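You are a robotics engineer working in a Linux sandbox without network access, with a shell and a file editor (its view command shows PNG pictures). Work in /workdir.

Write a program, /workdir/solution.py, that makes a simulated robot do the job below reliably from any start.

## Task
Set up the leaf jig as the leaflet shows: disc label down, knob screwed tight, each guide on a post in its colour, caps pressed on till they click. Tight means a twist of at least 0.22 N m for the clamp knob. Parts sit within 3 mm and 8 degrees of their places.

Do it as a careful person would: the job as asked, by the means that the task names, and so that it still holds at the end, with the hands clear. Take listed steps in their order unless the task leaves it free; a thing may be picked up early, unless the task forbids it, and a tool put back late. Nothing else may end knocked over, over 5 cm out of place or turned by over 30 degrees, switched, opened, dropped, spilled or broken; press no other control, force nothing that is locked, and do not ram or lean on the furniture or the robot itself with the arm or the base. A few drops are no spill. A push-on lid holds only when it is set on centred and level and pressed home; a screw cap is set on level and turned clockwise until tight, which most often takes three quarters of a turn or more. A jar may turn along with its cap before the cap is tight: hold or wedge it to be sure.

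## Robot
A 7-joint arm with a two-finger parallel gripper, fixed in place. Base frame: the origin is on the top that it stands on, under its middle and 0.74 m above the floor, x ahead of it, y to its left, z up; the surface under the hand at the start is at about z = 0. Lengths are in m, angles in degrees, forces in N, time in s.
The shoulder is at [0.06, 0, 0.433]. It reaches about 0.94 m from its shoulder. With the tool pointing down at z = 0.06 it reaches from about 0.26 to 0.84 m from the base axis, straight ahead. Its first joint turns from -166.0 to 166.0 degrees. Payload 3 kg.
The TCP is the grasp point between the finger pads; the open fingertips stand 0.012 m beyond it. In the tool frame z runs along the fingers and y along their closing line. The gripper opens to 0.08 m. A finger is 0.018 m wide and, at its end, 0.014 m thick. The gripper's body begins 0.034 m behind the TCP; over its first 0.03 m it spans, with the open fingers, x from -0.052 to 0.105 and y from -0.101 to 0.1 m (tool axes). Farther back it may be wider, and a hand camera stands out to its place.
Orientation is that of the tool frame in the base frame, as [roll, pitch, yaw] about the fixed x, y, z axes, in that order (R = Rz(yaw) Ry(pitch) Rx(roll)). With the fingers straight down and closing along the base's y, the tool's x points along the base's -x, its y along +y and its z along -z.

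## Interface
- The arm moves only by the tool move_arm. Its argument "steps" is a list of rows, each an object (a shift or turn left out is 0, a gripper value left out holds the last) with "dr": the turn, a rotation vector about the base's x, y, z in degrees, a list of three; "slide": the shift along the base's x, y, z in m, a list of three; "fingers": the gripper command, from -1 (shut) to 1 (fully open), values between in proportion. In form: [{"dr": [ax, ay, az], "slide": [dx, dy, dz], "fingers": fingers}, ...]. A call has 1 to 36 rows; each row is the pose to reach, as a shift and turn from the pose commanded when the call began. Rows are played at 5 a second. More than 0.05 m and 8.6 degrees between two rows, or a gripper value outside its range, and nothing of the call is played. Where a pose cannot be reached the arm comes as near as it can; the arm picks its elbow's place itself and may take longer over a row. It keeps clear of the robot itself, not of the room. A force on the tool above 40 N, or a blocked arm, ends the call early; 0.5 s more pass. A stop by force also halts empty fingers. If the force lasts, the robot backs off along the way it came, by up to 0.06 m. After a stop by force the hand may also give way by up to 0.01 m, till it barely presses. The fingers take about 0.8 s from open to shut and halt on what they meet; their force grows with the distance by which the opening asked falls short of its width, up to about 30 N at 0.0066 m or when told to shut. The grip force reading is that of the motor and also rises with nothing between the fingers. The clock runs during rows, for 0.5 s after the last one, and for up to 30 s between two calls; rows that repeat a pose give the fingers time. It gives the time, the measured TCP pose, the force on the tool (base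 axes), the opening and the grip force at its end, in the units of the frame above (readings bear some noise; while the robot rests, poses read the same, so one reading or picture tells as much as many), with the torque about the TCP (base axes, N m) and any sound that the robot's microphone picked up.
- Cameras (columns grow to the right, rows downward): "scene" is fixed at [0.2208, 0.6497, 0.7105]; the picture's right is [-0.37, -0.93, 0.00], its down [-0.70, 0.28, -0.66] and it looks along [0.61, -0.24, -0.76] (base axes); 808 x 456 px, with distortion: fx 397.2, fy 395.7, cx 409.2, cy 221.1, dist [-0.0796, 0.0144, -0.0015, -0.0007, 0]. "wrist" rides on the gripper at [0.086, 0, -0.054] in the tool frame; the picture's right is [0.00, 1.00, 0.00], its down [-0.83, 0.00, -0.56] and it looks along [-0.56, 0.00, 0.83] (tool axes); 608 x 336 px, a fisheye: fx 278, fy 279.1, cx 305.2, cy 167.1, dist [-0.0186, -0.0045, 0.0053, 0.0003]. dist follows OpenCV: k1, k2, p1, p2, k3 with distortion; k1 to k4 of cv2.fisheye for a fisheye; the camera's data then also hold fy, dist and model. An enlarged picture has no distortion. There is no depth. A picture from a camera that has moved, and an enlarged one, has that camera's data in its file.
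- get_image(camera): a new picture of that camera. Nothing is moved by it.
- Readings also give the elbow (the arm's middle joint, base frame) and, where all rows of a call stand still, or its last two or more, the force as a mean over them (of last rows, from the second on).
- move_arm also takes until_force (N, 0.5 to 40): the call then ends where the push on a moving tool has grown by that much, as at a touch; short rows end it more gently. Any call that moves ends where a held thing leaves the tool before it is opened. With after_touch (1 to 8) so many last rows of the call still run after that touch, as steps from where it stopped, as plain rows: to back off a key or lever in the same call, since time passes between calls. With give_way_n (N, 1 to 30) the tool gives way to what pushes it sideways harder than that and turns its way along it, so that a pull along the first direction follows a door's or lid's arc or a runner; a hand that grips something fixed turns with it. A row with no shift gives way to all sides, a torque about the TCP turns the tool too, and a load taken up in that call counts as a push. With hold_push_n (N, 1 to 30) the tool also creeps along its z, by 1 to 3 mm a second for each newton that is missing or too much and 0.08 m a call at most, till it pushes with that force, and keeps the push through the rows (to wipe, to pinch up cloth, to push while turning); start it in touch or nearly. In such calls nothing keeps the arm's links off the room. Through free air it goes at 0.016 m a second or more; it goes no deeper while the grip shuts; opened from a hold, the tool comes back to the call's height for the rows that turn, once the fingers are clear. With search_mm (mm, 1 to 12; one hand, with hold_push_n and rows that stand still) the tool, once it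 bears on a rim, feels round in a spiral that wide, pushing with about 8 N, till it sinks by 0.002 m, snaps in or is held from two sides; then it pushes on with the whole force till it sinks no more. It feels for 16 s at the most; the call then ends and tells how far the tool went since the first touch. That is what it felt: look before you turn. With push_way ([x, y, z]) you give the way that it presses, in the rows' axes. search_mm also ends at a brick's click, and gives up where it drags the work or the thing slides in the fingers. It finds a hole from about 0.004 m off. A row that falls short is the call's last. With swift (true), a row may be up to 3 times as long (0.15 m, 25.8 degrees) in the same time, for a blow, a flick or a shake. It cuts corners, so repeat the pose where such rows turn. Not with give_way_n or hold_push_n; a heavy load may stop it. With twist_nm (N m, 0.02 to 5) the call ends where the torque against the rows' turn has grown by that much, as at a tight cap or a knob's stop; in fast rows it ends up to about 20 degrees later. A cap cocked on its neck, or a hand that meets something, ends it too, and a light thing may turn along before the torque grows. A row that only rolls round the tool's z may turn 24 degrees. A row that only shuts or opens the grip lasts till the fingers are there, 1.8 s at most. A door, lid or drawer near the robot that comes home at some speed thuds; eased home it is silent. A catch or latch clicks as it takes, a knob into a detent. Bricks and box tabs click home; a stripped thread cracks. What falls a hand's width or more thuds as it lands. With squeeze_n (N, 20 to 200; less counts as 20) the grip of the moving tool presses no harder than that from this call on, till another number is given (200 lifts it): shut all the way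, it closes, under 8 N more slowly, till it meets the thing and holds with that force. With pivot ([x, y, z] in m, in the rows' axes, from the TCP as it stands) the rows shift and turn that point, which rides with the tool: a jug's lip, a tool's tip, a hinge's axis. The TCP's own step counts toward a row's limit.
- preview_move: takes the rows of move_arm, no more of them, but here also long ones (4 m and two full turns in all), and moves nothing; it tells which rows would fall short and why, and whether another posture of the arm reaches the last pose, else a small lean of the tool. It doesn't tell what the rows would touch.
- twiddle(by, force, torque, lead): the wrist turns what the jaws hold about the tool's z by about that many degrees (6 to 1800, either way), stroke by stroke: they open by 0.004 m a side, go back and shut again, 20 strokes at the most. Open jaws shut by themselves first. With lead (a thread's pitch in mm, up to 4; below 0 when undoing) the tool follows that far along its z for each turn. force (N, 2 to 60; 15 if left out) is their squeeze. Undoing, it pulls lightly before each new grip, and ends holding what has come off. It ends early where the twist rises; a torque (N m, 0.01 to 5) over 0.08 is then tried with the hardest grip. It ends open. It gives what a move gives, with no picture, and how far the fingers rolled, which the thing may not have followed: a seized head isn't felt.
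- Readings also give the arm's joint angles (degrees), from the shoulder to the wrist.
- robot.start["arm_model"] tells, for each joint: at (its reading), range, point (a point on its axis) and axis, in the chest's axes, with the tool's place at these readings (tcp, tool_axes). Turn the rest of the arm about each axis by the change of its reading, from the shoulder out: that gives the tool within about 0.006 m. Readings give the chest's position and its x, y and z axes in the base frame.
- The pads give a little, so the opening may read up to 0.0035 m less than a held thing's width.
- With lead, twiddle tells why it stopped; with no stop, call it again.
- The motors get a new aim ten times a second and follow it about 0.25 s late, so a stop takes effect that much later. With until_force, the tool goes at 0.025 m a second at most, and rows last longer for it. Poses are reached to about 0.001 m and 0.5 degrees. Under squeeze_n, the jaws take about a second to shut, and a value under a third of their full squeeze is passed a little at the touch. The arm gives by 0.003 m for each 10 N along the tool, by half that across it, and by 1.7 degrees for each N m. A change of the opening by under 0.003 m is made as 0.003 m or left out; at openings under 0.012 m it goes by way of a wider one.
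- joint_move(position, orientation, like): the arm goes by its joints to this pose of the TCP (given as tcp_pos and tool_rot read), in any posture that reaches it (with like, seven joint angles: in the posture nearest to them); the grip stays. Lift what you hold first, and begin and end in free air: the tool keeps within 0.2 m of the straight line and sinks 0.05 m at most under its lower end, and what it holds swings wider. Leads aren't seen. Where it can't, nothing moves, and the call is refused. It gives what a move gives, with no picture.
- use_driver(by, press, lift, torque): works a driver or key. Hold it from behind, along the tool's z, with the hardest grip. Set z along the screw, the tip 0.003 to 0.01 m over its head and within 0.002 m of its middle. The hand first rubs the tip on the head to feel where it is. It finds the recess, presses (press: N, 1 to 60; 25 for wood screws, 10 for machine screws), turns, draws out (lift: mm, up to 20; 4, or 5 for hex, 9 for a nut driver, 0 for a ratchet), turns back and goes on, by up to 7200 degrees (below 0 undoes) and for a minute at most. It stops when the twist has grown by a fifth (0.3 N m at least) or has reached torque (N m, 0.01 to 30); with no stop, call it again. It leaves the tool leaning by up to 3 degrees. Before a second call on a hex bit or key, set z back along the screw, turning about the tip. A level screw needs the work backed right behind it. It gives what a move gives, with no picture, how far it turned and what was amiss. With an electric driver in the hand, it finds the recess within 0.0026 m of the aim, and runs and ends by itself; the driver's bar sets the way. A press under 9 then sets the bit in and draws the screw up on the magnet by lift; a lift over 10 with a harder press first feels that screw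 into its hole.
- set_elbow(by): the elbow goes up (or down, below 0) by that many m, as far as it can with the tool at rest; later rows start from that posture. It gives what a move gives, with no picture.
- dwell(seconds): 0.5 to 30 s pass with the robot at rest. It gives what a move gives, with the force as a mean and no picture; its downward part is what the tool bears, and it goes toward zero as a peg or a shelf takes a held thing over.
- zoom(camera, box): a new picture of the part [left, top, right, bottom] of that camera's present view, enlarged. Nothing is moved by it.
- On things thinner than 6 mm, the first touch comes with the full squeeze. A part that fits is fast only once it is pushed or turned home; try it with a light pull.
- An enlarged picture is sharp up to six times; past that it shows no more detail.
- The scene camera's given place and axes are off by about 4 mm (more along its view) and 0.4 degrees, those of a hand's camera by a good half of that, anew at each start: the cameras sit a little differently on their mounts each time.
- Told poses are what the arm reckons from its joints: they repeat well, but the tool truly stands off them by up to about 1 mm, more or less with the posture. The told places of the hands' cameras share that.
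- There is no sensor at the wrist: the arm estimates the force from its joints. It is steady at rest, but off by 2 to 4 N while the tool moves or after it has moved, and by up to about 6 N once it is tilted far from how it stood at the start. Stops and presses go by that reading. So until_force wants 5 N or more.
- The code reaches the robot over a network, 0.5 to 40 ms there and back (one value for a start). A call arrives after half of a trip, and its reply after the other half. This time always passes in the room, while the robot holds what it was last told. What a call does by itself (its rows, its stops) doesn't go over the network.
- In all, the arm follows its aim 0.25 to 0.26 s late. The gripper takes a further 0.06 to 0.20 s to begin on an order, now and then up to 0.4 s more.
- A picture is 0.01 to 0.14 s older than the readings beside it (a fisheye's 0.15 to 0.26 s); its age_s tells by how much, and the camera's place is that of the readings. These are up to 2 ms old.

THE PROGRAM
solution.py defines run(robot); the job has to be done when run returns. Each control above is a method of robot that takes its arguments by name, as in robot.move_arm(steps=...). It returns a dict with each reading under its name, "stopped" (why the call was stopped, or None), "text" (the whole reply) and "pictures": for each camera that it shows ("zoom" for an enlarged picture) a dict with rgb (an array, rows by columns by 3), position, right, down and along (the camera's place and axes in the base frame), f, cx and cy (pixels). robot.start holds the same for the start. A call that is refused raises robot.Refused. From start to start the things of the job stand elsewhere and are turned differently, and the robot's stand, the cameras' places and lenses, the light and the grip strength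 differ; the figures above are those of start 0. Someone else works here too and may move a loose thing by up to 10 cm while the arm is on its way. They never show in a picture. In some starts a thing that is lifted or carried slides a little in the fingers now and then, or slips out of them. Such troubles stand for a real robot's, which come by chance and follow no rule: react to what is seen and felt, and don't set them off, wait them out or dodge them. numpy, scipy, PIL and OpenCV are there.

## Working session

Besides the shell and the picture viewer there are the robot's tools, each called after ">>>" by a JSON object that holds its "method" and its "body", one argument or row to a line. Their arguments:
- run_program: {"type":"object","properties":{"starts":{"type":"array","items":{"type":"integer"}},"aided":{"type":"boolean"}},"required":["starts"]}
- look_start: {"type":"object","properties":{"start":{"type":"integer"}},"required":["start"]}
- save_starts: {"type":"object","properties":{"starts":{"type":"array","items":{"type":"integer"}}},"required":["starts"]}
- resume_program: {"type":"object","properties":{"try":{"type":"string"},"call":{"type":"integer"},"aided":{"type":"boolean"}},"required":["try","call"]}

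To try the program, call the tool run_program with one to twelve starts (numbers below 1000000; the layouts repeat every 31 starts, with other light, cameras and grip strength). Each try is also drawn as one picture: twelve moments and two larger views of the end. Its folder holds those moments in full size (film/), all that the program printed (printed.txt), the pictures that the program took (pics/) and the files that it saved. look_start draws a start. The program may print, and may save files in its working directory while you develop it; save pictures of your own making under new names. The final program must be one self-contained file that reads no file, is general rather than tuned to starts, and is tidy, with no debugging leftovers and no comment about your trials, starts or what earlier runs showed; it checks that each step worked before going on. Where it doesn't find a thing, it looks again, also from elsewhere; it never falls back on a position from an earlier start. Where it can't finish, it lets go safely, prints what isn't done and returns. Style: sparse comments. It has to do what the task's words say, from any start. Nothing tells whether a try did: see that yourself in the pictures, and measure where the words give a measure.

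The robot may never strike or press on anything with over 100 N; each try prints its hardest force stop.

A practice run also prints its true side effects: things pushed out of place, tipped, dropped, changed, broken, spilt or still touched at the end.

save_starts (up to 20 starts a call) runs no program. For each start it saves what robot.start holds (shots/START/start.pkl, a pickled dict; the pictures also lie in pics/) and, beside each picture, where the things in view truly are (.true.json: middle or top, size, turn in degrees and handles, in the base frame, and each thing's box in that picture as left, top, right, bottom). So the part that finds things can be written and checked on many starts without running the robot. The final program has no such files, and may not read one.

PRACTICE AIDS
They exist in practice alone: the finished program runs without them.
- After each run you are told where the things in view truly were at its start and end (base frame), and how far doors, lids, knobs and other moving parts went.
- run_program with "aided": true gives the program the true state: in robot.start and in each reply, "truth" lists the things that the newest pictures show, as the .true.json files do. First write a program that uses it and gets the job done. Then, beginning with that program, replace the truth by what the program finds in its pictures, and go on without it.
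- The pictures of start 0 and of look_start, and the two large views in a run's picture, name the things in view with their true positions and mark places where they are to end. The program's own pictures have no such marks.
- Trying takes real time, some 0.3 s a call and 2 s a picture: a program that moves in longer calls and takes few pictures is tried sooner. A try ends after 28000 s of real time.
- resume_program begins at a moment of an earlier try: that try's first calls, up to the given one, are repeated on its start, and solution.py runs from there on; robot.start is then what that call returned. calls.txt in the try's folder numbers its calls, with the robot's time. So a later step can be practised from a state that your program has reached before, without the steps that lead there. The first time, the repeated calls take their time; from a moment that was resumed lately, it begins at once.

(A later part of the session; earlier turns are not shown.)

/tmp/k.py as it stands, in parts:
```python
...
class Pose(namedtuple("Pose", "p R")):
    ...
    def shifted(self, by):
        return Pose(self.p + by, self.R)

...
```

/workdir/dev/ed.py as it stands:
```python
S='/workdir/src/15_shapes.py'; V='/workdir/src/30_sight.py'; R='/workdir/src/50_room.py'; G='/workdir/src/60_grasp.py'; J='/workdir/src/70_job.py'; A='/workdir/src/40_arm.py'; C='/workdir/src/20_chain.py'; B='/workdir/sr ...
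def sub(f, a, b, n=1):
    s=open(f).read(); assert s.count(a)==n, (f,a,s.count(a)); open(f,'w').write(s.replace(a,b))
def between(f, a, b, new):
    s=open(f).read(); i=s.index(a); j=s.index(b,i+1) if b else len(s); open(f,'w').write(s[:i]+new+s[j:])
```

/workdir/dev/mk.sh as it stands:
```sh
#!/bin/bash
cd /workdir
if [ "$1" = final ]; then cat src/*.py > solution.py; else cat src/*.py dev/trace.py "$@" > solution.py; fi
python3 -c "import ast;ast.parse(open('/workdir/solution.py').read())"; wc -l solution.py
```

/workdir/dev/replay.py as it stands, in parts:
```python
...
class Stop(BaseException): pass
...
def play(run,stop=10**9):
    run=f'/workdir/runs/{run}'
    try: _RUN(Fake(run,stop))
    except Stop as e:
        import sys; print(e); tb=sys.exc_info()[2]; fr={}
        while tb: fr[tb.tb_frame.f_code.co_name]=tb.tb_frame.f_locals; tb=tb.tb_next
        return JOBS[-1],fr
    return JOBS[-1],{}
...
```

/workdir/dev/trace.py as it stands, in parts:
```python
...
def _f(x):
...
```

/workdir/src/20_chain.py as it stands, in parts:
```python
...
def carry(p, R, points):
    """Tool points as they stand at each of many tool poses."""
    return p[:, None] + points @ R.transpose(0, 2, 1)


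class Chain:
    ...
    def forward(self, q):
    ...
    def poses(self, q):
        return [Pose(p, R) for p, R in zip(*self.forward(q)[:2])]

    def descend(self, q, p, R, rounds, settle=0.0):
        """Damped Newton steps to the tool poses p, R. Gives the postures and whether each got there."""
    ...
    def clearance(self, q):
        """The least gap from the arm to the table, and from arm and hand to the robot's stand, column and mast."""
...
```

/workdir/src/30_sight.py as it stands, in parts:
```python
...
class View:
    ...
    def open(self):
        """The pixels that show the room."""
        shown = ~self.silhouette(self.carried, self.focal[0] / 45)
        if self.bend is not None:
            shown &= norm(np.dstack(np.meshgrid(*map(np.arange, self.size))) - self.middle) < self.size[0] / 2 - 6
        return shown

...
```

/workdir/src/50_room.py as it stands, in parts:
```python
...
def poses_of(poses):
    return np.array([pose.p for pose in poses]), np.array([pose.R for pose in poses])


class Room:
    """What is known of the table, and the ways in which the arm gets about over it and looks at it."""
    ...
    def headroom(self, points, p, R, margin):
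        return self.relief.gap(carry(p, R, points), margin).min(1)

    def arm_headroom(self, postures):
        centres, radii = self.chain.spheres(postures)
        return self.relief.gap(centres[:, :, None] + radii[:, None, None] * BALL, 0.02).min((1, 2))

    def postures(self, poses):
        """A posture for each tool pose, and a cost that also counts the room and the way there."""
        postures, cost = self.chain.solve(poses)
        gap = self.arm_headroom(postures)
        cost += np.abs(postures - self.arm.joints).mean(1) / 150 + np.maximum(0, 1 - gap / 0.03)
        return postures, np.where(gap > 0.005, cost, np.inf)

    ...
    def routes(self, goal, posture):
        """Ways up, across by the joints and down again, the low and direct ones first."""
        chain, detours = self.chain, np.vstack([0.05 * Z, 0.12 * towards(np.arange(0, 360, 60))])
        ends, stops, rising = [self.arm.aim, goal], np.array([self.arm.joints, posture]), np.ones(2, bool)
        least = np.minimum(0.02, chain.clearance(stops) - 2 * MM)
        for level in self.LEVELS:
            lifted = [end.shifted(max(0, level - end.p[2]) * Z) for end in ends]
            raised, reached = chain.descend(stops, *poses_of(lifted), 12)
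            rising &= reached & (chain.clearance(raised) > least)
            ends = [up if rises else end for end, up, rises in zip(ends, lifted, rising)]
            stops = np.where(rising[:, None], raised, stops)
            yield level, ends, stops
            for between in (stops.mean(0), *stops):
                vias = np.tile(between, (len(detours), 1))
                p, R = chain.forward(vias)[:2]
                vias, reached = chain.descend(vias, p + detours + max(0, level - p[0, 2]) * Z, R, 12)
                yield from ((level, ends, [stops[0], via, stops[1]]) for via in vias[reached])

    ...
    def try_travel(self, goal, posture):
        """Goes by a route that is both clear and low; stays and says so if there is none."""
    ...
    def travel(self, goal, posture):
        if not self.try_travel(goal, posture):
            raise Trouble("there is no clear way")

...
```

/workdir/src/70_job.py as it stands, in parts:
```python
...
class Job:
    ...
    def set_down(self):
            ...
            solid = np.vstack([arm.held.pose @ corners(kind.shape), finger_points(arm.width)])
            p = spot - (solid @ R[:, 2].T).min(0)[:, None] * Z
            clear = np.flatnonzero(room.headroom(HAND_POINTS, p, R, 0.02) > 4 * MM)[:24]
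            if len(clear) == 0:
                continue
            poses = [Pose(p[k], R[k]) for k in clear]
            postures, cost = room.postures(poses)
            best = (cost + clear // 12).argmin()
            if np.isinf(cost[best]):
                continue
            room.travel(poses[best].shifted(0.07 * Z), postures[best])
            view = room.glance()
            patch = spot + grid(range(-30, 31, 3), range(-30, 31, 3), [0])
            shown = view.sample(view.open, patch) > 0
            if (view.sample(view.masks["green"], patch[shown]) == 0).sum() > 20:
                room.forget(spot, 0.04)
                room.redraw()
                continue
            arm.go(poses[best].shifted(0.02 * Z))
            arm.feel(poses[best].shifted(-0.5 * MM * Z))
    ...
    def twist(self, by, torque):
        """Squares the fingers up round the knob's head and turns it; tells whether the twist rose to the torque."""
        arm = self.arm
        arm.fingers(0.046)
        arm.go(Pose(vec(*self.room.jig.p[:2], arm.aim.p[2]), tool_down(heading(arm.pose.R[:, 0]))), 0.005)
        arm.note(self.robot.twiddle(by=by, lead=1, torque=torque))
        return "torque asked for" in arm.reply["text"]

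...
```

```bash
cd /workdir/dev; cat > t21.py <<'EOF'
exec(open('replay.py').read())
def dbg(self, goal, posture):
    print('from',_f(self.arm.aim),self.arm.joints.round(),'to',_f(goal),posture.round())
    for k,(level, ends, stops) in enumerate(self.routes(goal, posture)):
        if len(stops)==2:
            path, outline = np.linspace(stops[:-1], stops[1:], 40).reshape(-1, 7), self.arm.outline
            (p, R), own = self.chain.forward(path)[:2], self.chain.clearance(path)
            print(level,[e.p[2].round(3) for e in ends], np.round([self.headroom(outline, p, R, 0.02).min(), self.arm_headroom(path).min(), carry(p, R, outline)[..., 2].min() - 0.045, own.min() + 0.01 - min(0, own[0])],3)*1000)
    raise Stop('dbg')
_t=Room.travel
def tr(self,g,p):
    try: _t(self,g,p)
    except Trouble:
        if _S['n']>=N: dbg(self,g,p)
        raise
Room.travel=tr
N=192; play('036_start131')
EOF
python3 t21.py; grep -B3 -A8 "force" ../runs/036_start129/trace.txt | grep "stopped" | grep -v "changed by as much" | cut -c1-250;  grep -n "twist\|twiddle\|fit Fit(<\[4[45]" ../runs/036_start129/trace.txt | sed -n 1,22p | cut -c1-220
```

```text
Trying again: there is no clear way
from <[ 78.6 500.2 119.9] tilt 165.0@90 x@-89.7> [ 86.  30.   3. 142.   8.  -7.  -9.] to <[-25.  490.  104.2] tilt 135.0@-30 x@-30.0> [113.  54.  -4. 102. -27.  64. -20.]
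0.1 [np.float64(0.12), np.float64(0.104)] [ -4.  94. -49.  23.]
0.12 [np.float64(0.12), np.float64(0.104)] [ -4.  94. -49.  23.]
0.145 [np.float64(0.145), np.float64(0.104)] [ -1.  94. -46.  23.]
0.18 [np.float64(0.18), np.float64(0.104)] [ -0.  94. -45.  23.]
0.22 [np.float64(0.22), np.float64(0.104)] [ -0.  94. -45.  23.]
0.28 [np.float64(0.28), np.float64(0.104)] [ -0.  94. -45.  23.]
0.34 [np.float64(0.34), np.float64(0.104)] [ -0.  76. -45.  23.]
0.42 [np.float64(0.42), np.float64(0.104)] [  -0. -776.  -45.   23.]
calls 192 wall 17 cpu 18
dbg
 367  . move_arm {'until_force': 7} [428.7  85.8  51.8] F [ 0.3 -0.4 -2. ] w 0.0214 30.9 q  stopped in row 8: the force on the tool passed its limit at 40 N (the readings are from after the stop); the c 
 497  . move_arm {'hold_push_n': 25, 'search_mm': 3} [464.2 236.1  65.3] F [0.1 0.4 1. ] w 0.0168 31.3 q  stopped in row 3: it sank and bears again, or is held from two sides; the commanded pose is now the measured o {'the tool went since the first t
 543  . move_arm {'hold_push_n': 25, 'search_mm': 3} [430.5  88.6  65.8] F [-0.4 -0.9  0.5] w 0.017 31.7 q  stopped in row 3: it sank and bears again, or is held from two sides; the commanded pose is now the measured o {'the tool went since the first
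 589  . move_arm {'hold_push_n': 25, 'search_mm': 3} [520.5 142.2  64.9] F [-0.1  1.  -2.4] w 0.0172 31.4 q  stopped in row 3: it sank and bears again, or is held from two sides; the commanded pose is now the measured o {'the tool went since the firs
 636  . move_arm {'hold_push_n': 25, 'search_mm': 3} [370.8 179.6  64.7] F [0.6 0.2 0.9] w 0.0166 31.4 q  stopped in row 3: it sank and bears again, or is held from two sides; the commanded pose is now the measured o {'the tool went since the first t
35:  62     fit Fit(<[450.  161.4   0. ] tilt 0.0@-51 x@81.4> s=0.77 sup=375) moved [-1.5  6.3  0. ] [ 0.   0.  -2.6]
70:  96     fit Fit(<[449.8 161.2   0. ] tilt 0.0@-161 x@81.3> s=1.00 sup=233) moved [ 0.1 -0.1  0. ] [ 0.  -0.   0.1]
89: 115      fit Fit(<[449.7 161.2   0. ] tilt 0.0@-157 x@81.2> s=0.77 sup=223) moved [-0.1 -0.  -0. ] [-0.   0.  -0.1]
91: 115     fit Fit(<[449.7 160.9  37.3] tilt 0.0@94 x@80.0> s=0.89 sup=229) moved [ 0.1 -0.2  0.7] [-0.  -0.  -1.2]
92: 115     fit Fit(<[449.7 160.9  37.4] tilt 0.0@78 x@79.6> s=0.89 sup=226) moved [ 0.1 -0.2 -4.2] [-0.   0.  -1.6]
93: 115     fit Fit(<[449.7 160.9  37.5] tilt 0.0@112 x@79.5> s=0.89 sup=229) moved [ 0.1 -0.2 -9.2] [-0.  -0.  -1.7]
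135: 154      fit Fit(<[449.5 161.8  77.1] tilt 0.3@-71 x@-19.7> s=0.96 sup=167) moved [ 0.   0.1 -0.1] [ 0.1  0.  -0.8]
138: 154      fit Fit(<[449.9 161.6   0. ] tilt 0.0@-156 x@81.2> s=0.93 sup=135) moved [0.2 0.5 0. ] [ 0. -0.  0.]
146: 157   > twist 720 0.3000
149: 160    . twiddle {'by': 720, 'lead': 1, 'torque': 0.3} [449.7 161.5  70. ] F [-1.2  0.2  0.4] w 0.0536 0.2 q   {'fingers rolled': 720.0}
150: 160   = twist False 0.0s
151: 160   > twist 720 0.3000
154: 163    . twiddle {'by': 720, 'lead': 1, 'torque': 0.3} [449.5 161.6  67.6] F [ 0.5 -0.5  0. ] w 0.0536 0.0 q   {'fingers rolled': 720.0}
155: 163   = twist False 0.0s
156: 163   > twist 720 0.3000
159: 166    . twiddle {'by': 720, 'lead': 1, 'torque': 0.3} [449.6 161.6  64.2] F [0.3 1.2 0.6] w 0.0528 0.0 q   {'fingers rolled': 720.0}
160: 166   = twist False 0.0s
161: 166   > twist 720 0.3000
164: 169    . twiddle {'by': 720, 'lead': 1, 'torque': 0.3} [450.1 160.4  64.1] F [-0.3  0.2  0.6] w 0.0536 0.1 q  the twist at the wrist rose to the torque asked for {'fingers rolled': 1.0}
165: 169   = twist True 0.0s
166: 169   > twist 120 0.5000
169: 172    . twiddle {'by': 120, 'lead': 1, 'torque': 0.5} [447.  162.   65.5] F [ 0.4 -0.2 -0.3] w 0.053 0.0 q   {'fingers rolled': 120.0}
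```

```bash
cd /workdir/dev; cat > /tmp/e.py <<'EOF'
exec(open('/workdir/dev/ed.py').read())
sub(R, '''        ends, stops, rising = [self.arm.aim, goal], np.array([self.arm.joints, posture]), np.ones(2, bool)
''', '''        ends, rising = [self.arm.aim, goal], np.ones(2, bool)
        stops = chain.descend(np.array([self.arm.joints, posture]), *poses_of(ends), 12)[0]
''')
sub(J, '''            if np.isinf(cost[best]):
                continue
            room.travel(poses[best].shifted(0.07 * Z), postures[best])
''', '''            if np.isinf(cost[best]) or not room.try_travel(poses[best].shifted(0.07 * Z), postures[best]):
                continue
''')
EOF
python3 /tmp/e.py; python3 t21.py; grep -h "twiddle.*asked" ../runs/036_start1{29,14,24,25,33}/trace.txt | cut -c1-150
cat > /tmp/body.py <<'EOF'
def body(job):
    arm = job.arm
    def look(tag):
        t = job.robot.get_image(camera='wrist')['truth']
        y = {x['name']: x['yaw'] for x in t}; print(tag, arm.reply.get('fingers rolled'), arm.reply['stopped'], 'knob', y.get('clamp knob'), 'jig', y.get('leaf jig base'))
    look('start')
    for i in range(3):
        job.twist(25, 0.5); look('25')
    job.twist(120, 0.5); look('120')
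EOF
python3 mkresume.py 036_start129 /tmp/body.py
```

```text
calls 191 wall 16 cpu 17
diverged at 191: move_arm vs dwell
 169    . twiddle {'by': 720, 'lead': 1, 'torque': 0.3} [450.1 160.4  64.1] F [-0.3  0.2  0.6] w 0.0536 0.1 q  the twist at the wrist rose to the torq
 208    . twiddle {'by': 720, 'lead': 1, 'torque': 0.3} [265.  419.3  68.5] F [ 0.3 -1.3 -0.5] w 0.0524 0.0 q  the twist at the wrist rose to the torq
 211    . twiddle {'by': 120, 'lead': 1, 'torque': 0.5} [267.  420.2  68.2] F [-0.3 -1.3 -0.1] w 0.0527 0.0 q  the twist at the wrist rose to the torq
 163    . twiddle {'by': 720, 'lead': 1, 'torque': 0.3} [520.3 145.   68. ] F [ 0.8 -0.3 -1. ] w 0.0524 0.0 q  the twist at the wrist rose to the torq
 166    . twiddle {'by': 720, 'lead': 1, 'torque': 0.3} [265.3 420.4  66.9] F [ 0.1 -0.1  1.2] w 0.0525 0.0 q  the twist at the wrist rose to the torq
 181    . twiddle {'by': 720, 'lead': 1, 'torque': 0.3} [520.5 144.9  69.3] F [-1.1  0.6  0.7] w 0.0524 0.1 q  the twist at the wrist rose to the torq
 184    . twiddle {'by': 120, 'lead': 1, 'torque': 0.5} [520.9 145.2  69.1] F [-0.1  0.8  0.1] w 0.0524 0.1 q  the twist at the wrist rose to the torq
```

>>> {"method": "resume_program", "body": {
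  "try": "036_start129",
  "call": 169,
  "aided": true
}}

```text
start 129: the program ran to its end; ended at 435 s after 18 calls; force stops 0; side effects: none; picture: runs/037_start129/film.png
truly, at the start (base frame, m): leaf jig base middle [0.45, 0.161, 0.029], turned -144.0 degrees; recordable disc middle [0.687, 0.211, 0.071], turned 45.0 degrees; red arc guide middle [0.643, 0.367, 0.019], turned 6.0 degrees; blue arc guide middle [0.584, 0.257, 0.019], turned -145.0 degrees; red arc guide middle [0.345, 0.012, 0.019], turned 135.0 degrees; blue arc guide middle [0.275, -0.053, 0.019], turned 135.0 degrees; black post cap middle [0.668, 0.247, 0.019], turned 107.0 degrees; black post cap middle [0.63, 0.155, 0.019], turned 132.0 degrees; black post cap middle [0.353, 0.098, 0.007], turned -172.0 degrees; black post cap middle [0.464, 0.014, 0.007], turned 17.0 degrees; clamp knob middle [0.376, -0.109, 0.029], turned -95.0 degrees; jig knob board middle [0.339, -0.05, 0.006], turned -135.0 degrees; jig disc board middle [0.644, 0.254, 0.016], turned -135.0 degrees; leaf jig leaflet middle [0.618, -0.137, 0.133], turned -128.0 degrees
truly, at the end (base frame, m): leaf jig base middle [0.448, 0.161, 0.029], turned -146.0 degrees; recordable disc middle [0.448, 0.161, 0.037], turned 33.0 degrees; red arc guide middle [0.643, 0.367, 0.019], turned 6.0 degrees; blue arc guide middle [0.584, 0.257, 0.019], turned -145.0 degrees; red arc guide middle [0.345, 0.012, 0.019], turned 135.0 degrees; blue arc guide middle [0.275, -0.053, 0.019], turned 135.0 degrees; black post cap middle [0.668, 0.247, 0.019], turned 107.0 degrees; black post cap middle [0.63, 0.155, 0.019], turned 132.0 degrees; black post cap middle [0.353, 0.098, 0.007], turned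 -172.0 degrees; black post cap middle [0.464, 0.014, 0.007], turned 17.0 degrees; clamp knob middle [0.448, 0.161, 0.054], turned -55.0 degrees; jig disc board middle [0.643, 0.254, 0.016], turned -135.0 degrees; jig knob board middle [0.339, -0.05, 0.006], turned -135.0 degrees; leaf jig leaflet middle [0.618, -0.137, 0.133], turned -128.0 degrees
start None None knob -47.0 jig -144.0
25 25.0 None knob -49.0 jig -144.0
25 25.0 None knob -49.0 jig -145.0
25 25.0 None knob -52.0 jig -145.0
120 120.0 None knob -55.0 jig -146.0
calls 18 wall 77 cpu 0
```

```bash
cd /workdir; dev/mk.sh
```

```text
1952 solution.py
```

>>> {"method": "run_program", "body": {
  "starts": [131,135,136,137,138,139,140,141,142,143,144,145],
  "aided": true
}}

```text
start 131: the program ran to its end; ended at 1109 s after 719 calls; force stops 0; side effects: none; picture: runs/038_start131/film.png
truly, at the start (base frame, m): leaf jig base middle [0.265, 0.47, 0.029], turned -90.0 degrees; recordable disc middle [0.336, 0.685, 0.071], turned 90.0 degrees; red arc guide middle [0.179, 0.757, 0.017], turned -100.0 degrees; blue arc guide middle [0.216, 0.614, 0.019], turned 163.0 degrees; red arc guide middle [0.258, 0.322, 0.019], turned -15.0 degrees; blue arc guide middle [0.233, 0.21, 0.019], turned 178.0 degrees; black post cap middle [0.288, 0.712, 0.019], turned 93.0 degrees; black post cap middle [0.3, 0.605, 0.019], turned -90.0 degrees; black post cap middle [0.396, 0.352, 0.007], turned -154.0 degrees; black post cap middle [0.284, 0.182, 0.019], turned -82.0 degrees; clamp knob middle [0.451, 0.2, 0.017], turned 28.0 degrees; orange club t-shirt middle [0.339, -0.036, 0.039], its own corners (two of the hem, then the upper outer ends) [[0.242, -0.051, 0.006], [0.331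, -0.069, 0.006], [0.412, -0.1, 0.005], [0.303, 0.045, 0.005]], the middle of its top edge [0.438, 0.001, 0.015], 21% lying open; jig knob board middle [0.278, 0.257, 0.006], turned -92.0 degrees; shirt basket middle [0.34, -0.04, 0.033], turned -90.0 degrees
truly, at the end (base frame, m): leaf jig base middle [0.265, 0.469, 0.029], turned -91.0 degrees; recordable disc middle [0.265, 0.469, 0.037], turned 88.0 degrees; red arc guide middle [0.226, 0.51, 0.044], turned 134.0 degrees; blue arc guide middle [0.308, 0.51, 0.044], turned 44.0 degrees; red arc guide middle [0.304, 0.429, 0.044], turned -46.0 degrees; blue arc guide middle [0.222, 0.427, 0.044], turned -136.0 degrees; black post cap middle [0.212, 0.525, 0.058], turned 73.0 degrees; black post cap middle [0.318, 0.413, 0.058], turned -27.0 degrees; black post cap middle [0.32, 0.522, 0.058], turned 23.0 degrees; black post cap middle [0.209, 0.416, 0.058], turned 1.0 degrees; clamp knob middle [0.265, 0.469, 0.054], turned -24.0 degrees; leaf jig leaflet middle [0.512, 0.525, 0.133], turned -92.0 degrees; jig knob board middle [0.278, 0.257, 0.006], turned -92.0 degrees; jig disc board middle [0.275, 0.685, 0.016], turned -90.0 degrees
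The leaf jig is set up.
calls 719 wall 1255 cpu 64

start 135: the program ran to its end; ended at 961 s after 623 calls; force stops 0; side effects: none; picture: runs/038_start135/film.png
truly, at the start (base frame, m): leaf jig base middle [0.265, 0.52, 0.029], turned -90.0 degrees; recordable disc middle [0.337, 0.735, 0.071], turned 90.0 degrees; red arc guide middle [0.181, 0.79, 0.017], turned 103.0 degrees; blue arc guide middle [0.17, 0.67, 0.015], turned 78.0 degrees; red arc guide middle [0.204, 0.393, 0.019], turned -78.0 degrees; blue arc guide middle [0.232, 0.257, 0.019], turned -180.0 degrees; black post cap middle [0.257, 0.734, 0.019], turned 20.0 degrees; black post cap middle [0.283, 0.684, 0.019], turned -58.0 degrees; black post cap middle [0.302, 0.402, 0.019], turned -6.0 degrees; black post cap middle [0.263, 0.187, 0.007], turned -17.0 degrees; clamp knob middle [0.34, 0.28, 0.029], turned 92.0 degrees; leaf jig leaflet middle [0.541, 0.582, 0.133], turned -93.0 degrees; jig knob board middle [0.275, 0.305, 0.006], turned -90.0 degrees; orange club t-shirt middle [0.339, 0.014, 0.039], its own corners (two of the hem, then the upper outer ends) [[0.242, -0.002, 0.006], [0.331, -0.019, 0.006], [0.412, -0.05, 0.005], [0.303, 0.095, 0.005]], the middle of its top edge [0.438, 0.051, 0.015], 21% lying open
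truly, at the end (base frame, m): leaf jig base middle [0.265, 0.519, 0.029], turned -91.0 degrees; recordable disc middle [0.266, 0.519, 0.037], turned 89.0 degrees; red arc guide middle [0.226, 0.56, 0.044], turned 134.0 degrees; blue arc guide middle [0.308, 0.561, 0.044], turned 44.0 degrees; red arc guide middle [0.305, 0.478, 0.044], turned -46.0 degrees; blue arc guide middle [0.222, 0.477, 0.044], turned -135.0 degrees; black post cap middle [0.32, 0.572, 0.058], turned 0.0 degrees; black post cap middle [0.212, 0.574, 0.058], turned -29.0 degrees; black post cap middle [0.319, 0.463, 0.058], turned 0.0 degrees; black post cap middle [0.21, 0.465, 0.058], turned -153.0 degrees; clamp knob middle [0.265, 0.519, 0.054], turned 105.0 degrees; jig knob board middle [0.275, 0.305, 0.006], turned -90.0 degrees; leaf jig leaflet middle [0.541, 0.582, 0.133], turned -93.0 degrees; jig disc board middle [0.275, 0.735, 0.016], turned -90.0 degrees
The leaf jig is set up.
calls 623 wall 1155 cpu 51

start 136: the program ran to its end; ended at 1307 s after 877 calls; force stops 0; side effects: none; picture: runs/038_start136/film.png
truly, at the start (base frame, m): leaf jig base middle [0.555, 0.18, 0.029], turned -135.0 degrees; recordable disc middle [0.758, 0.281, 0.071], turned 45.0 degrees; red arc guide middle [0.712, 0.447, 0.019], turned 28.0 degrees; blue arc guide middle [0.59, 0.333, 0.018], turned -153.0 degrees; red arc guide middle [0.416, 0.083, 0.019], turned 135.0 degrees; blue arc guide middle [0.346, 0.018, 0.019], turned 135.0 degrees; black post cap middle [0.782, 0.425, 0.007], turned 55.0 degrees; black post cap middle [0.719, 0.296, 0.019], turned 79.0 degrees; black post cap middle [0.44, -0.023, 0.019], turned -132.0 degrees; black post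 cap middle [0.468, 0.149, 0.007], turned -143.0 degrees; clamp knob middle [0.319, -0.087, 0.017], turned -46.0 degrees; jig knob board middle [0.41, 0.021, 0.006], turned -135.0 degrees; leaf jig leaflet middle [0.76, 0.045, 0.133], turned -128.0 degrees
truly, at the end (base frame, m): leaf jig base middle [0.554, 0.18, 0.029], turned -136.0 degrees; recordable disc middle [0.554, 0.179, 0.037], turned 45.0 degrees; red arc guide middle [0.554, 0.123, 0.044], turned -90.0 degrees; blue arc guide middle [0.614, 0.179, 0.044], turned 0.0 degrees; red arc guide middle [0.555, 0.236, 0.044], turned 89.0 degrees; blue arc guide middle [0.495, 0.181, 0.044], turned 179.0 degrees; black post cap middle [0.631, 0.179, 0.058], turned -114.0 degrees; black post cap middle [0.555, 0.257, 0.058], turned 59.0 degrees; black post cap middle [0.477, 0.181, 0.058], turned -57.0 degrees; black post cap middle [0.553, 0.103, 0.058], turned -62.0 degrees; clamp knob middle [0.554, 0.18, 0.054], turned -98.0 degrees; jig knob board middle [0.41, 0.021, 0.006], turned -135.0 degrees; leaf jig leaflet middle [0.76, 0.045, 0.133], turned -128.0 degrees; jig disc board middle [0.714, 0.325, 0.016], turned -135.0 degrees
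Trying again: the cap is no longer where it was
The leaf jig is set up.
calls 877 wall 1427 cpu 80

start 137: the program ran to its end; ended at 1123 s after 745 calls; force stops 0; side effects: none; picture: runs/038_start137/film.png
truly, at the start (base frame, m): leaf jig base middle [0.265, 0.42, 0.029], turned -90.0 degrees; recordable disc middle [0.335, 0.633, 0.071], turned 93.0 degrees; red arc guide middle [0.232, 0.676, 0.019], turned -177.0 degrees; blue arc guide middle [0.176, 0.571, 0.016], turned 166.0 degrees; red arc guide middle [0.222, 0.281, 0.019], turned -136.0 degrees; blue arc guide middle [0.232, 0.157, 0.019], turned -180.0 degrees; black post cap middle [0.171, 0.68, 0.007], turned 126.0 degrees; black post cap middle [0.295, 0.673, 0.019], turned -6.0 degrees; black post cap middle [0.305, 0.306, 0.019], turned -156.0 degrees; black post cap middle [0.325, 0.069, 0.007], turned -24.0 degrees; clamp knob middle [0.401, 0.108, 0.018], turned 89.0 degrees; leaf jig leaflet middle [0.512, 0.448, 0.133], turned -91.0 degrees; jig knob board middle [0.275, 0.205, 0.006], turned -90.0 degrees; orange club t-shirt middle [0.339, -0.086, 0.039], its own corners (two of the hem, then the upper outer ends) [[0.242, -0.101, 0.006], [0.332, -0.119, 0.006], [0.412, -0.15, 0.005], [0.303, -0.005, 0.005]], the middle of its top edge [0.438, -0.049, 0.015], 21% lying open
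truly, at the end (base frame, m): leaf jig base middle [0.264, 0.42, 0.029], turned -90.0 degrees; recordable disc middle [0.265, 0.42, 0.037], turned 89.0 degrees; red arc guide middle [0.224, 0.46, 0.044], turned 135.0 degrees; blue arc guide middle [0.307, 0.462, 0.044], turned 45.0 degrees; red arc guide middle [0.304, 0.38, 0.044], turned -45.0 degrees; blue arc guide middle [0.222, 0.378, 0.044], turned -135.0 degrees; black post cap middle [0.21, 0.366, 0.058], turned 15.0 degrees; black post cap middle [0.319, 0.474, 0.058], turned 37.0 degrees; black post cap middle [0.319, 0.366, 0.058], turned -142.0 degrees; black post cap middle [0.21, 0.475, 0.058], turned -138.0 degrees; clamp knob middle [0.264, 0.42, 0.054], turned -87.0 degrees; jig disc board middle [0.273, 0.63, 0.016], turned -87.0 degrees; jig knob board middle [0.275, 0.205, 0.006], turned -90.0 degrees; leaf jig leaflet middle [0.512, 0.448, 0.133], turned -91.0 degrees
Trying again: the arm didn't get there (stopped in row 3: the held thing left the tool; the commanded pose is now the measured one)
The leaf jig is set up.
calls 745 wall 1240 cpu 67

start 138: the program ran to its end; ended at 4677 s after 3783 calls; force stops 0; side effects: none; picture: runs/038_start138/film.png
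truly, at the start (base frame, m): leaf jig base middle [0.51, 0.162, 0.029], turned 124.0 degrees; recordable disc middle [0.722, 0.246, 0.071], turned 45.0 degrees; red arc guide middle [0.732, 0.451, 0.007], turned -178.0 degrees; blue arc guide middle [0.608, 0.283, 0.019], turned -137.0 degrees; red arc guide middle [0.39, 0.044, 0.019], turned 136.0 degrees; blue arc guide middle [0.321, -0.023, 0.019], turned 136.0 degrees; black post cap middle [0.649, 0.351, 0.019], turned -11.0 degrees; black post cap middle [0.697, 0.259, 0.019], turned 57.0 degrees; black post cap middle [0.275, -0.133, 0.009], turned 171.0 degrees; black post cap middle [0.379, -0.103, 0.019], turned -107.0 degrees; clamp knob middle [0.502, -0.015, 0.029], turned 22.0 degrees
truly, at the end (base frame, m): leaf jig base middle [0.508, 0.161, 0.029], turned 122.0 degrees; recordable disc middle [0.508, 0.161, 0.037], turned 32.0 degrees; red arc guide middle [0.564, 0.15, 0.044], turned -15.0 degrees; blue arc guide middle [0.495, 0.103, 0.044], turned -103.0 degrees; red arc guide middle [0.453, 0.174, 0.044], turned 168.0 degrees; blue arc guide middle [0.521, 0.22, 0.044], turned 77.0 degrees; black post cap middle [0.525, 0.237, 0.058], turned -47.0 degrees; black post cap middle [0.532, 0.161, 0.049], turned 55.0 degrees; black post cap middle [0.491, 0.086, 0.058], turned 92.0 degrees; black post cap middle [0.433, 0.178, 0.058], turned -14.0 degrees; clamp knob middle [0.508, 0.161, 0.054], turned 28.0 degrees; orange club t-shirt middle [0.214, -0.265, 0.039], its own corners (two of the hem, then the upper outer ends) [[0.135, -0.208, 0.006], [0.186, -0.283, 0.006], [0.221, -0.362, 0.005], [0.246, -0.182, 0.005]], the middle of its top edge [0.31, -0.309, 0.015], 21% lying open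; shirt basket middle [0.212, -0.269, 0.033], turned -135.0 degrees; jig knob board middle [0.386, -0.018, 0.006], turned -134.0 degrees; leaf jig leaflet middle [0.703, -0.057, 0.133], turned -139.0 degrees
Trying again: the arm didn't get there (stopped in row 4: the held thing left the tool; the commanded pose is now the measured one)
Trying again: not seen in place: cap on red post 2
Trying again: no cap was found
Trying again: no cap was found
Trying again: no cap was found
Trying again: the arm didn't get there (stopped in row 3: the held thing left the tool; the commanded pose is now the measured one)
Trying again: not seen in place: cap on red post 2
Trying again: no cap was found
Trying again: no cap was found
Trying again: no cap was found
Trying again: no cap was found
Trying again: the cap is no longer where it was
Trying again: no cap was found
^^^^^^
SystemError: dev abort

calls 3783 wall 3968 cpu 359

start 139: the program ran to its end; ended at 1113 s after 714 calls; force stops 0; side effects: none; picture: runs/038_start139/film.png
truly, at the start (base frame, m): leaf jig base middle [0.314, 0.35, 0.029], turned -89.0 degrees; recordable disc middle [0.335, 0.586, 0.071], turned 91.0 degrees; red arc guide middle [0.233, 0.706, 0.014], turned 43.0 degrees; blue arc guide middle [0.232, 0.536, 0.019], turned -179.0 degrees; red arc guide middle [0.235, 0.203, 0.019], turned -180.0 degrees; blue arc guide middle [0.232, 0.107, 0.019], turned -180.0 degrees; black post cap middle [0.331, 0.73, 0.007], turned -123.0 degrees; black post cap middle [0.293, 0.488, 0.019], turned -159.0 degrees; black post cap middle [0.335, 0.183, 0.019], turned -104.0 degrees; black post cap middle [0.375, 0.232, 0.007], turned 55.0 degrees; clamp knob middle [0.359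, 0.069, 0.029], turned 63.0 degrees; leaf jig leaflet middle [0.523, 0.329, 0.133], turned -84.0 degrees; jig knob board middle [0.275, 0.155, 0.006], turned -90.0 degrees; jig disc board middle [0.274, 0.585, 0.016], turned -89.0 degrees
truly, at the end (base frame, m): leaf jig base middle [0.314, 0.349, 0.029], turned -90.0 degrees; recordable disc middle [0.314, 0.349, 0.037], turned 80.0 degrees; red arc guide middle [0.354, 0.31, 0.044], turned -45.0 degrees; blue arc guide middle [0.272, 0.306, 0.044], turned -135.0 degrees; red arc guide middle [0.273, 0.389, 0.044], turned 136.0 degrees; blue arc guide middle [0.356, 0.392, 0.044], turned 45.0 degrees; black post cap middle [0.368, 0.404, 0.058], turned 158.0 degrees; black post cap middle [0.369, 0.295, 0.058], turned 128.0 degrees; black post cap middle [0.26, 0.294, 0.058], turned -168.0 degrees; black post cap middle [0.259, 0.403, 0.058], turned 22.0 degrees; clamp knob middle [0.314, 0.349, 0.054], turned 104.0 degrees; leaf jig leaflet middle [0.523, 0.329, 0.133], turned -84.0 degrees; jig knob board middle [0.275, 0.155, 0.006], turned -90.0 degrees; jig disc board middle [0.273, 0.585, 0.016], turned -89.0 degrees
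The leaf jig is set up.
calls 714 wall 1221 cpu 65

start 140: the program ran to its end; ended at 1218 s after 812 calls; force stops 0; side effects: none; picture: runs/038_start140/film.png
truly, at the start (base frame, m): leaf jig base middle [0.265, 0.37, 0.029], turned -90.0 degrees; recordable disc middle [0.341, 0.584, 0.071], turned 88.0 degrees; red arc guide middle [0.227, 0.726, 0.007], turned -150.0 degrees; blue arc guide middle [0.166, 0.536, 0.013], turned -34.0 degrees; red arc guide middle [0.232, 0.222, 0.019], turned 88.0 degrees; blue arc guide middle [0.232, 0.107, 0.019], turned -180.0 degrees; black post cap middle [0.317, 0.624, 0.019], turned -106.0 degrees; black post cap middle [0.261, 0.536, 0.019], turned 99.0 degrees; black post cap middle [0.378, 0.083, 0.007], turned 80.0 degrees; black post cap middle [0.359, 0.199, 0.019], turned 3.0 degrees; clamp knob middle [0.405, 0.009, 0.018], turned 179.0 degrees
truly, at the end (base frame, m): leaf jig base middle [0.265, 0.37, 0.029], turned -90.0 degrees; recordable disc middle [0.265, 0.37, 0.037], turned 92.0 degrees; red arc guide middle [0.305, 0.33, 0.044], turned -46.0 degrees; blue arc guide middle [0.307, 0.412, 0.044], turned 45.0 degrees; red arc guide middle [0.224, 0.41, 0.044], turned 135.0 degrees; blue arc guide middle [0.222, 0.328, 0.044], turned -135.0 degrees; black post cap middle [0.21, 0.316, 0.058], turned -73.0 degrees; black post cap middle [0.319, 0.424, 0.058], turned 177.0 degrees; black post cap middle [0.319, 0.315, 0.058], turned 158.0 degrees; black post cap middle [0.21, 0.424, 0.058], turned 119.0 degrees; clamp knob middle [0.265, 0.37, 0.054], turned -29.0 degrees; jig knob board middle [0.275, 0.155, 0.006], turned -90.0 degrees; jig disc board middle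 [0.28, 0.585, 0.016], turned -91.0 degrees; leaf jig leaflet middle [0.542, 0.341, 0.133], turned -85.0 degrees
Trying again: the disc wasn't found in its rack
Trying again: the arm didn't get there (stopped in row 4: the held thing left the tool; the commanded pose is now the measured one)
Trying again: there is no clear way
Trying again: the arm didn't get there (stopped in row 6: the held thing left the tool; the commanded pose is now the measured one)
The leaf jig is set up.
calls 812 wall 1338 cpu 73

start 141: the program ran to its end; ended at 1016 s after 656 calls; force stops 0; side effects: none; picture: runs/038_start141/film.png
truly, at the start (base frame, m): leaf jig base middle [0.52, 0.145, 0.029], turned -135.0 degrees; recordable disc middle [0.716, 0.236, 0.071], turned 40.0 degrees; red arc guide middle [0.712, 0.404, 0.019], turned 176.0 degrees; blue arc guide middle [0.564, 0.292, 0.019], turned -125.0 degrees; red arc guide middle [0.382, 0.088, 0.019], turned 103.0 degrees; blue arc guide middle [0.31, -0.018, 0.019], turned 135.0 degrees; black post cap middle [0.78, 0.294, 0.019], turned 34.0 degrees; black post cap middle [0.671, 0.252, 0.019], turned -173.0 degrees; black post cap middle [0.477, 0.001, 0.019], turned 20.0 degrees; black post cap middle [0.339, -0.09, 0.019], turned 123.0 degrees; clamp knob middle [0.444, -0.117, 0.017], turned -137.0 degrees; jig knob board middle [0.375, -0.014, 0.006], turned -135.0 degrees
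truly, at the end (base frame, m): leaf jig base middle [0.519, 0.144, 0.029], turned -136.0 degrees; recordable disc middle [0.519, 0.144, 0.037], turned 44.0 degrees; red arc guide middle [0.517, 0.087, 0.044], turned -91.0 degrees; blue arc guide middle [0.459, 0.145, 0.044], turned 179.0 degrees; red arc guide middle [0.52, 0.201, 0.044], turned 89.0 degrees; blue arc guide middle [0.579, 0.143, 0.044], turned -1.0 degrees; black post cap middle [0.52, 0.221, 0.058], turned 66.0 degrees; black post cap middle [0.596, 0.143, 0.058], turned -112.0 degrees; black post cap middle [0.442, 0.146, 0.058], turned 77.0 degrees; black post cap middle [0.517, 0.067, 0.058], turned 130.0 degrees; clamp knob middle [0.519, 0.144, 0.054], turned 60.0 degrees; jig disc board middle [0.676, 0.283, 0.016], turned -140.0 degrees; jig knob board middle [0.375, -0.014, 0.006], turned -135.0 degrees; leaf jig leaflet middle [0.644, -0.091, 0.133], turned -136.0 degrees
Trying again: the cap is no longer where it was
The leaf jig is set up.
calls 656 wall 1175 cpu 57

start 142: the program ran to its end; ended at 957 s after 567 calls; force stops 0; side effects: none; picture: runs/038_start142/film.png
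truly, at the start (base frame, m): leaf jig base middle [0.265, 0.42, 0.029], turned -90.0 degrees; recordable disc middle [0.336, 0.635, 0.071], turned 90.0 degrees; red arc guide middle [0.194, 0.713, 0.019], turned -24.0 degrees; blue arc guide middle [0.251, 0.583, 0.019], turned -11.0 degrees; red arc guide middle [0.192, 0.285, 0.019], turned -106.0 degrees; blue arc guide middle [0.232, 0.157, 0.019], turned -180.0 degrees; black post cap middle [0.3, 0.715, 0.019], turned -90.0 degrees; black post cap middle [0.299, 0.655, 0.019], turned 91.0 degrees; black post cap middle [0.289, 0.091, 0.007], turned 7.0 degrees; black post cap middle [0.358, 0.087, 0.007], turned 85.0 degrees; clamp knob middle [0.321, 0.17, 0.029], turned 0.0 degrees; leaf jig leaflet middle [0.486, 0.371, 0.133], turned -93.0 degrees; jig disc board middle [0.275, 0.635, 0.016], turned -90.0 degrees; jig knob board middle [0.275, 0.205, 0.006], turned -90.0 degrees
truly, at the end (base frame, m): leaf jig base middle [0.264, 0.419, 0.029], turned -91.0 degrees; recordable disc middle [0.264, 0.419, 0.037], turned 88.0 degrees; red arc guide middle [0.304, 0.378, 0.044], turned -46.0 degrees; blue arc guide middle [0.307, 0.461, 0.044], turned 43.0 degrees; red arc guide middle [0.225, 0.459, 0.044], turned 134.0 degrees; blue arc guide middle [0.221, 0.377, 0.044], turned -135.0 degrees; black post cap middle [0.211, 0.474, 0.058], turned -114.0 degrees; black post cap middle [0.319, 0.472, 0.058], turned 66.0 degrees; black post cap middle [0.317, 0.363, 0.058], turned -125.0 degrees; black post cap middle [0.209, 0.365, 0.058], turned -170.0 degrees; clamp knob middle [0.264, 0.419, 0.054], turned 18.0 degrees; leaf jig leaflet middle [0.486, 0.371, 0.133], turned -93.0 degrees; jig disc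 board middle [0.275, 0.635, 0.016], turned -90.0 degrees; jig knob board middle [0.275, 0.205, 0.006], turned -90.0 degrees
The leaf jig is set up.
calls 567 wall 1112 cpu 47

start 143: the program ran to its end; ended at 2232 s after 1684 calls; force stops 0; side effects: none; picture: runs/038_start143/film.png
truly, at the start (base frame, m): leaf jig base middle [0.531, 0.208, 0.029], turned -147.0 degrees; recordable disc middle [0.758, 0.281, 0.071], turned 45.0 degrees; red arc guide middle [0.702, 0.425, 0.019], turned 161.0 degrees; blue arc guide middle [0.65, 0.322, 0.019], turned 135.0 degrees; red arc guide middle [0.416, 0.083, 0.019], turned 135.0 degrees; blue arc guide middle [0.346, 0.018, 0.019], turned 135.0 degrees; black post cap middle [0.792, 0.418, 0.009], turned 129.0 degrees; black post cap middle [0.699, 0.293, 0.019], turned -28.0 degrees; black post cap middle [0.364, -0.06, 0.019], turned 177.0 degrees; black post cap middle [0.45, -0.028, 0.019], turned -28.0 degrees; clamp knob middle [0.413, -0.089, 0.029], turned -124.0 degrees; jig knob board middle [0.41, 0.021, 0.006], turned -135.0 degrees; leaf jig leaflet middle [0.743, -0.006, 0.133], turned -138.0 degrees; orange club t-shirt middle [0.25, -0.23, 0.039], its own corners (two of the hem, then the upper outer ends) [[0.17, -0.172, 0.006], [0.221, -0.248, 0.006], [0.256, -0.327, 0.005], [0.281, -0.147, 0.005]], the middle of its top edge [0.345, -0.274, 0.015], 21% lying open
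truly, at the end (base frame, m): leaf jig base middle [0.531, 0.208, 0.029], turned -147.0 degrees; recordable disc middle [0.531, 0.208, 0.037], turned 32.0 degrees; red arc guide middle [0.519, 0.152, 0.044], turned -102.0 degrees; blue arc guide middle [0.472, 0.221, 0.044], turned 168.0 degrees; red arc guide middle [0.543, 0.264, 0.044], turned 78.0 degrees; blue arc guide middle [0.589, 0.196, 0.044], turned -12.0 degrees; black post cap middle [0.515, 0.133, 0.058], turned 92.0 degrees; black post cap middle [0.455, 0.224, 0.058], turned -112.0 degrees; clamp knob middle [0.531, 0.208, 0.054], turned -105.0 degrees; orange club t-shirt middle [0.25, -0.23, 0.039], its own corners (two of the hem, then the upper outer ends) [[0.17, -0.172, 0.006], [0.221, -0.248, 0.006], [0.256, -0.327, 0.005], [0.281, -0.147, 0.005]], the middle of its top edge [0.345, -0.274, 0.015], 21% lying open; shirt basket middle [0.247, -0.233, 0.033], turned -135.0 degrees; jig knob board middle [0.41, 0.021, 0.006], turned -135.0 degrees; leaf jig leaflet middle [0.743, -0.006, 0.133], turned -138.0 degrees
Trying again: the cap is no longer where it was
Trying again: there is no clear way to the cap
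Trying again: there is no clear way to the cap
Trying again: no cap was found
Trying again: there is no clear way to the cap
Trying again: there is no clear way to the cap
Trying again: no cap was found
Trying again: there is no clear way to the cap
Trying again: there is no clear way to the cap
Trying again: no cap was found
Trying again: there is no clear way to the cap
Trying again: there is no clear way to the cap
Trying again: no cap was found
^^^^^^
SystemError: dev abort

calls 1684 wall 2111 cpu 216

start 144: the program ran to its end; ended at 1678 s after 1183 calls; force stops 0; side effects: none; picture: runs/038_start144/film.png
truly, at the start (base frame, m): leaf jig base middle [0.265, 0.37, 0.029], turned -90.0 degrees; recordable disc middle [0.335, 0.567, 0.071], turned 88.0 degrees; red arc guide middle [0.191, 0.67, 0.019], turned 128.0 degrees; blue arc guide middle [0.228, 0.524, 0.019], turned 178.0 degrees; red arc guide middle [0.247, 0.227, 0.019], turned 62.0 degrees; blue arc guide middle [0.24, 0.12, 0.019], turned 178.0 degrees; black post cap middle [0.341, 0.682, 0.007], turned -65.0 degrees; black post cap middle [0.292, 0.52, 0.019], turned 37.0 degrees; black post cap middle [0.362, 0.263, 0.019], turned -34.0 degrees; black post cap middle [0.34, 0.046, 0.009], turned -5.0 degrees; clamp knob middle [0.334, 0.132, 0.029], turned -80.0 degrees; jig disc board middle [0.273, 0.57, 0.016], turned -92.0 degrees; jig knob board middle [0.272, 0.168, 0.006], turned -94.0 degrees
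truly, at the end (base frame, m): leaf jig base middle [0.265, 0.369, 0.029], turned -90.0 degrees; recordable disc middle [0.265, 0.369, 0.037], turned 89.0 degrees; red arc guide middle [0.225, 0.41, 0.044], turned 135.0 degrees; blue arc guide middle [0.307, 0.412, 0.044], turned 45.0 degrees; red arc guide middle [0.304, 0.329, 0.044], turned -45.0 degrees; blue arc guide middle [0.222, 0.327, 0.044], turned -135.0 degrees; black post cap middle [0.21, 0.315, 0.058], turned -68.0 degrees; black post cap middle [0.319, 0.424, 0.058], turned 19.0 degrees; black post cap middle [0.21, 0.424, 0.058], turned -37.0 degrees; black post cap middle [0.319, 0.315, 0.058], turned 115.0 degrees; clamp knob middle [0.265, 0.369, 0.054], turned -62.0 degrees; jig knob board middle [0.272, 0.168, 0.006], turned -94.0 degrees; jig disc board middle [0.273, 0.57, 0.016], turned -92.0 degrees; leaf jig leaflet middle [0.538, 0.293, 0.133], turned -81.0 degrees
Trying again: not seen in place: cap on red post 2
Trying again: the cap is no longer where it was
Trying again: no cap was found
The leaf jig is set up.
calls 1183 wall 1712 cpu 108

start 145: the program ran to its end; ended at 1273 s after 836 calls; force stops 0; side effects: none; picture: runs/038_start145/film.png
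truly, at the start (base frame, m): leaf jig base middle [0.265, 0.42, 0.029], turned -90.0 degrees; recordable disc middle [0.341, 0.633, 0.071], turned 85.0 degrees; red arc guide middle [0.184, 0.75, 0.015], turned -159.0 degrees; blue arc guide middle [0.187, 0.639, 0.018], turned 166.0 degrees; red arc guide middle [0.239, 0.264, 0.019], turned 178.0 degrees; blue arc guide middle [0.232, 0.168, 0.019], turned 178.0 degrees; black post cap middle [0.295, 0.756, 0.009], turned 171.0 degrees; black post cap middle [0.321, 0.72, 0.019], turned -156.0 degrees; black post cap middle [0.255, 0.074, 0.007], turned 65.0 degrees; black post cap middle [0.346, 0.095, 0.007], turned -16.0 degrees; clamp knob middle [0.402, 0.17, 0.018], turned -94.0 degrees; jig disc board middle [0.279, 0.638, 0.016], turned -95.0 degrees; jig knob board middle [0.277, 0.214, 0.006], turned -92.0 degrees
truly, at the end (base frame, m): leaf jig base middle [0.265, 0.419, 0.029], turned -90.0 degrees; recordable disc middle [0.265, 0.419, 0.037], turned 89.0 degrees; red arc guide middle [0.305, 0.38, 0.044], turned -45.0 degrees; blue arc guide middle [0.222, 0.377, 0.044], turned -135.0 degrees; red arc guide middle [0.225, 0.459, 0.044], turned 135.0 degrees; blue arc guide middle [0.307, 0.462, 0.044], turned 45.0 degrees; black post cap middle [0.319, 0.474, 0.058], turned -141.0 degrees; black post cap middle [0.21, 0.474, 0.058], turned -170.0 degrees; black post cap middle [0.319, 0.365, 0.058], turned -35.0 degrees; black post cap middle [0.21, 0.365, 0.058], turned 112.0 degrees; clamp knob middle [0.265, 0.419, 0.054], turned 90.0 degrees; jig knob board middle [0.277, 0.214, 0.006], turned -92.0 degrees; jig disc board middle [0.279, 0.638, 0.016], turned -95.0 degrees; leaf jig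 leaflet middle [0.535, 0.487, 0.133], turned -92.0 degrees
Trying again: the knob is no longer where it was
The leaf jig is set up.
calls 836 wall 1386 cpu 73
```

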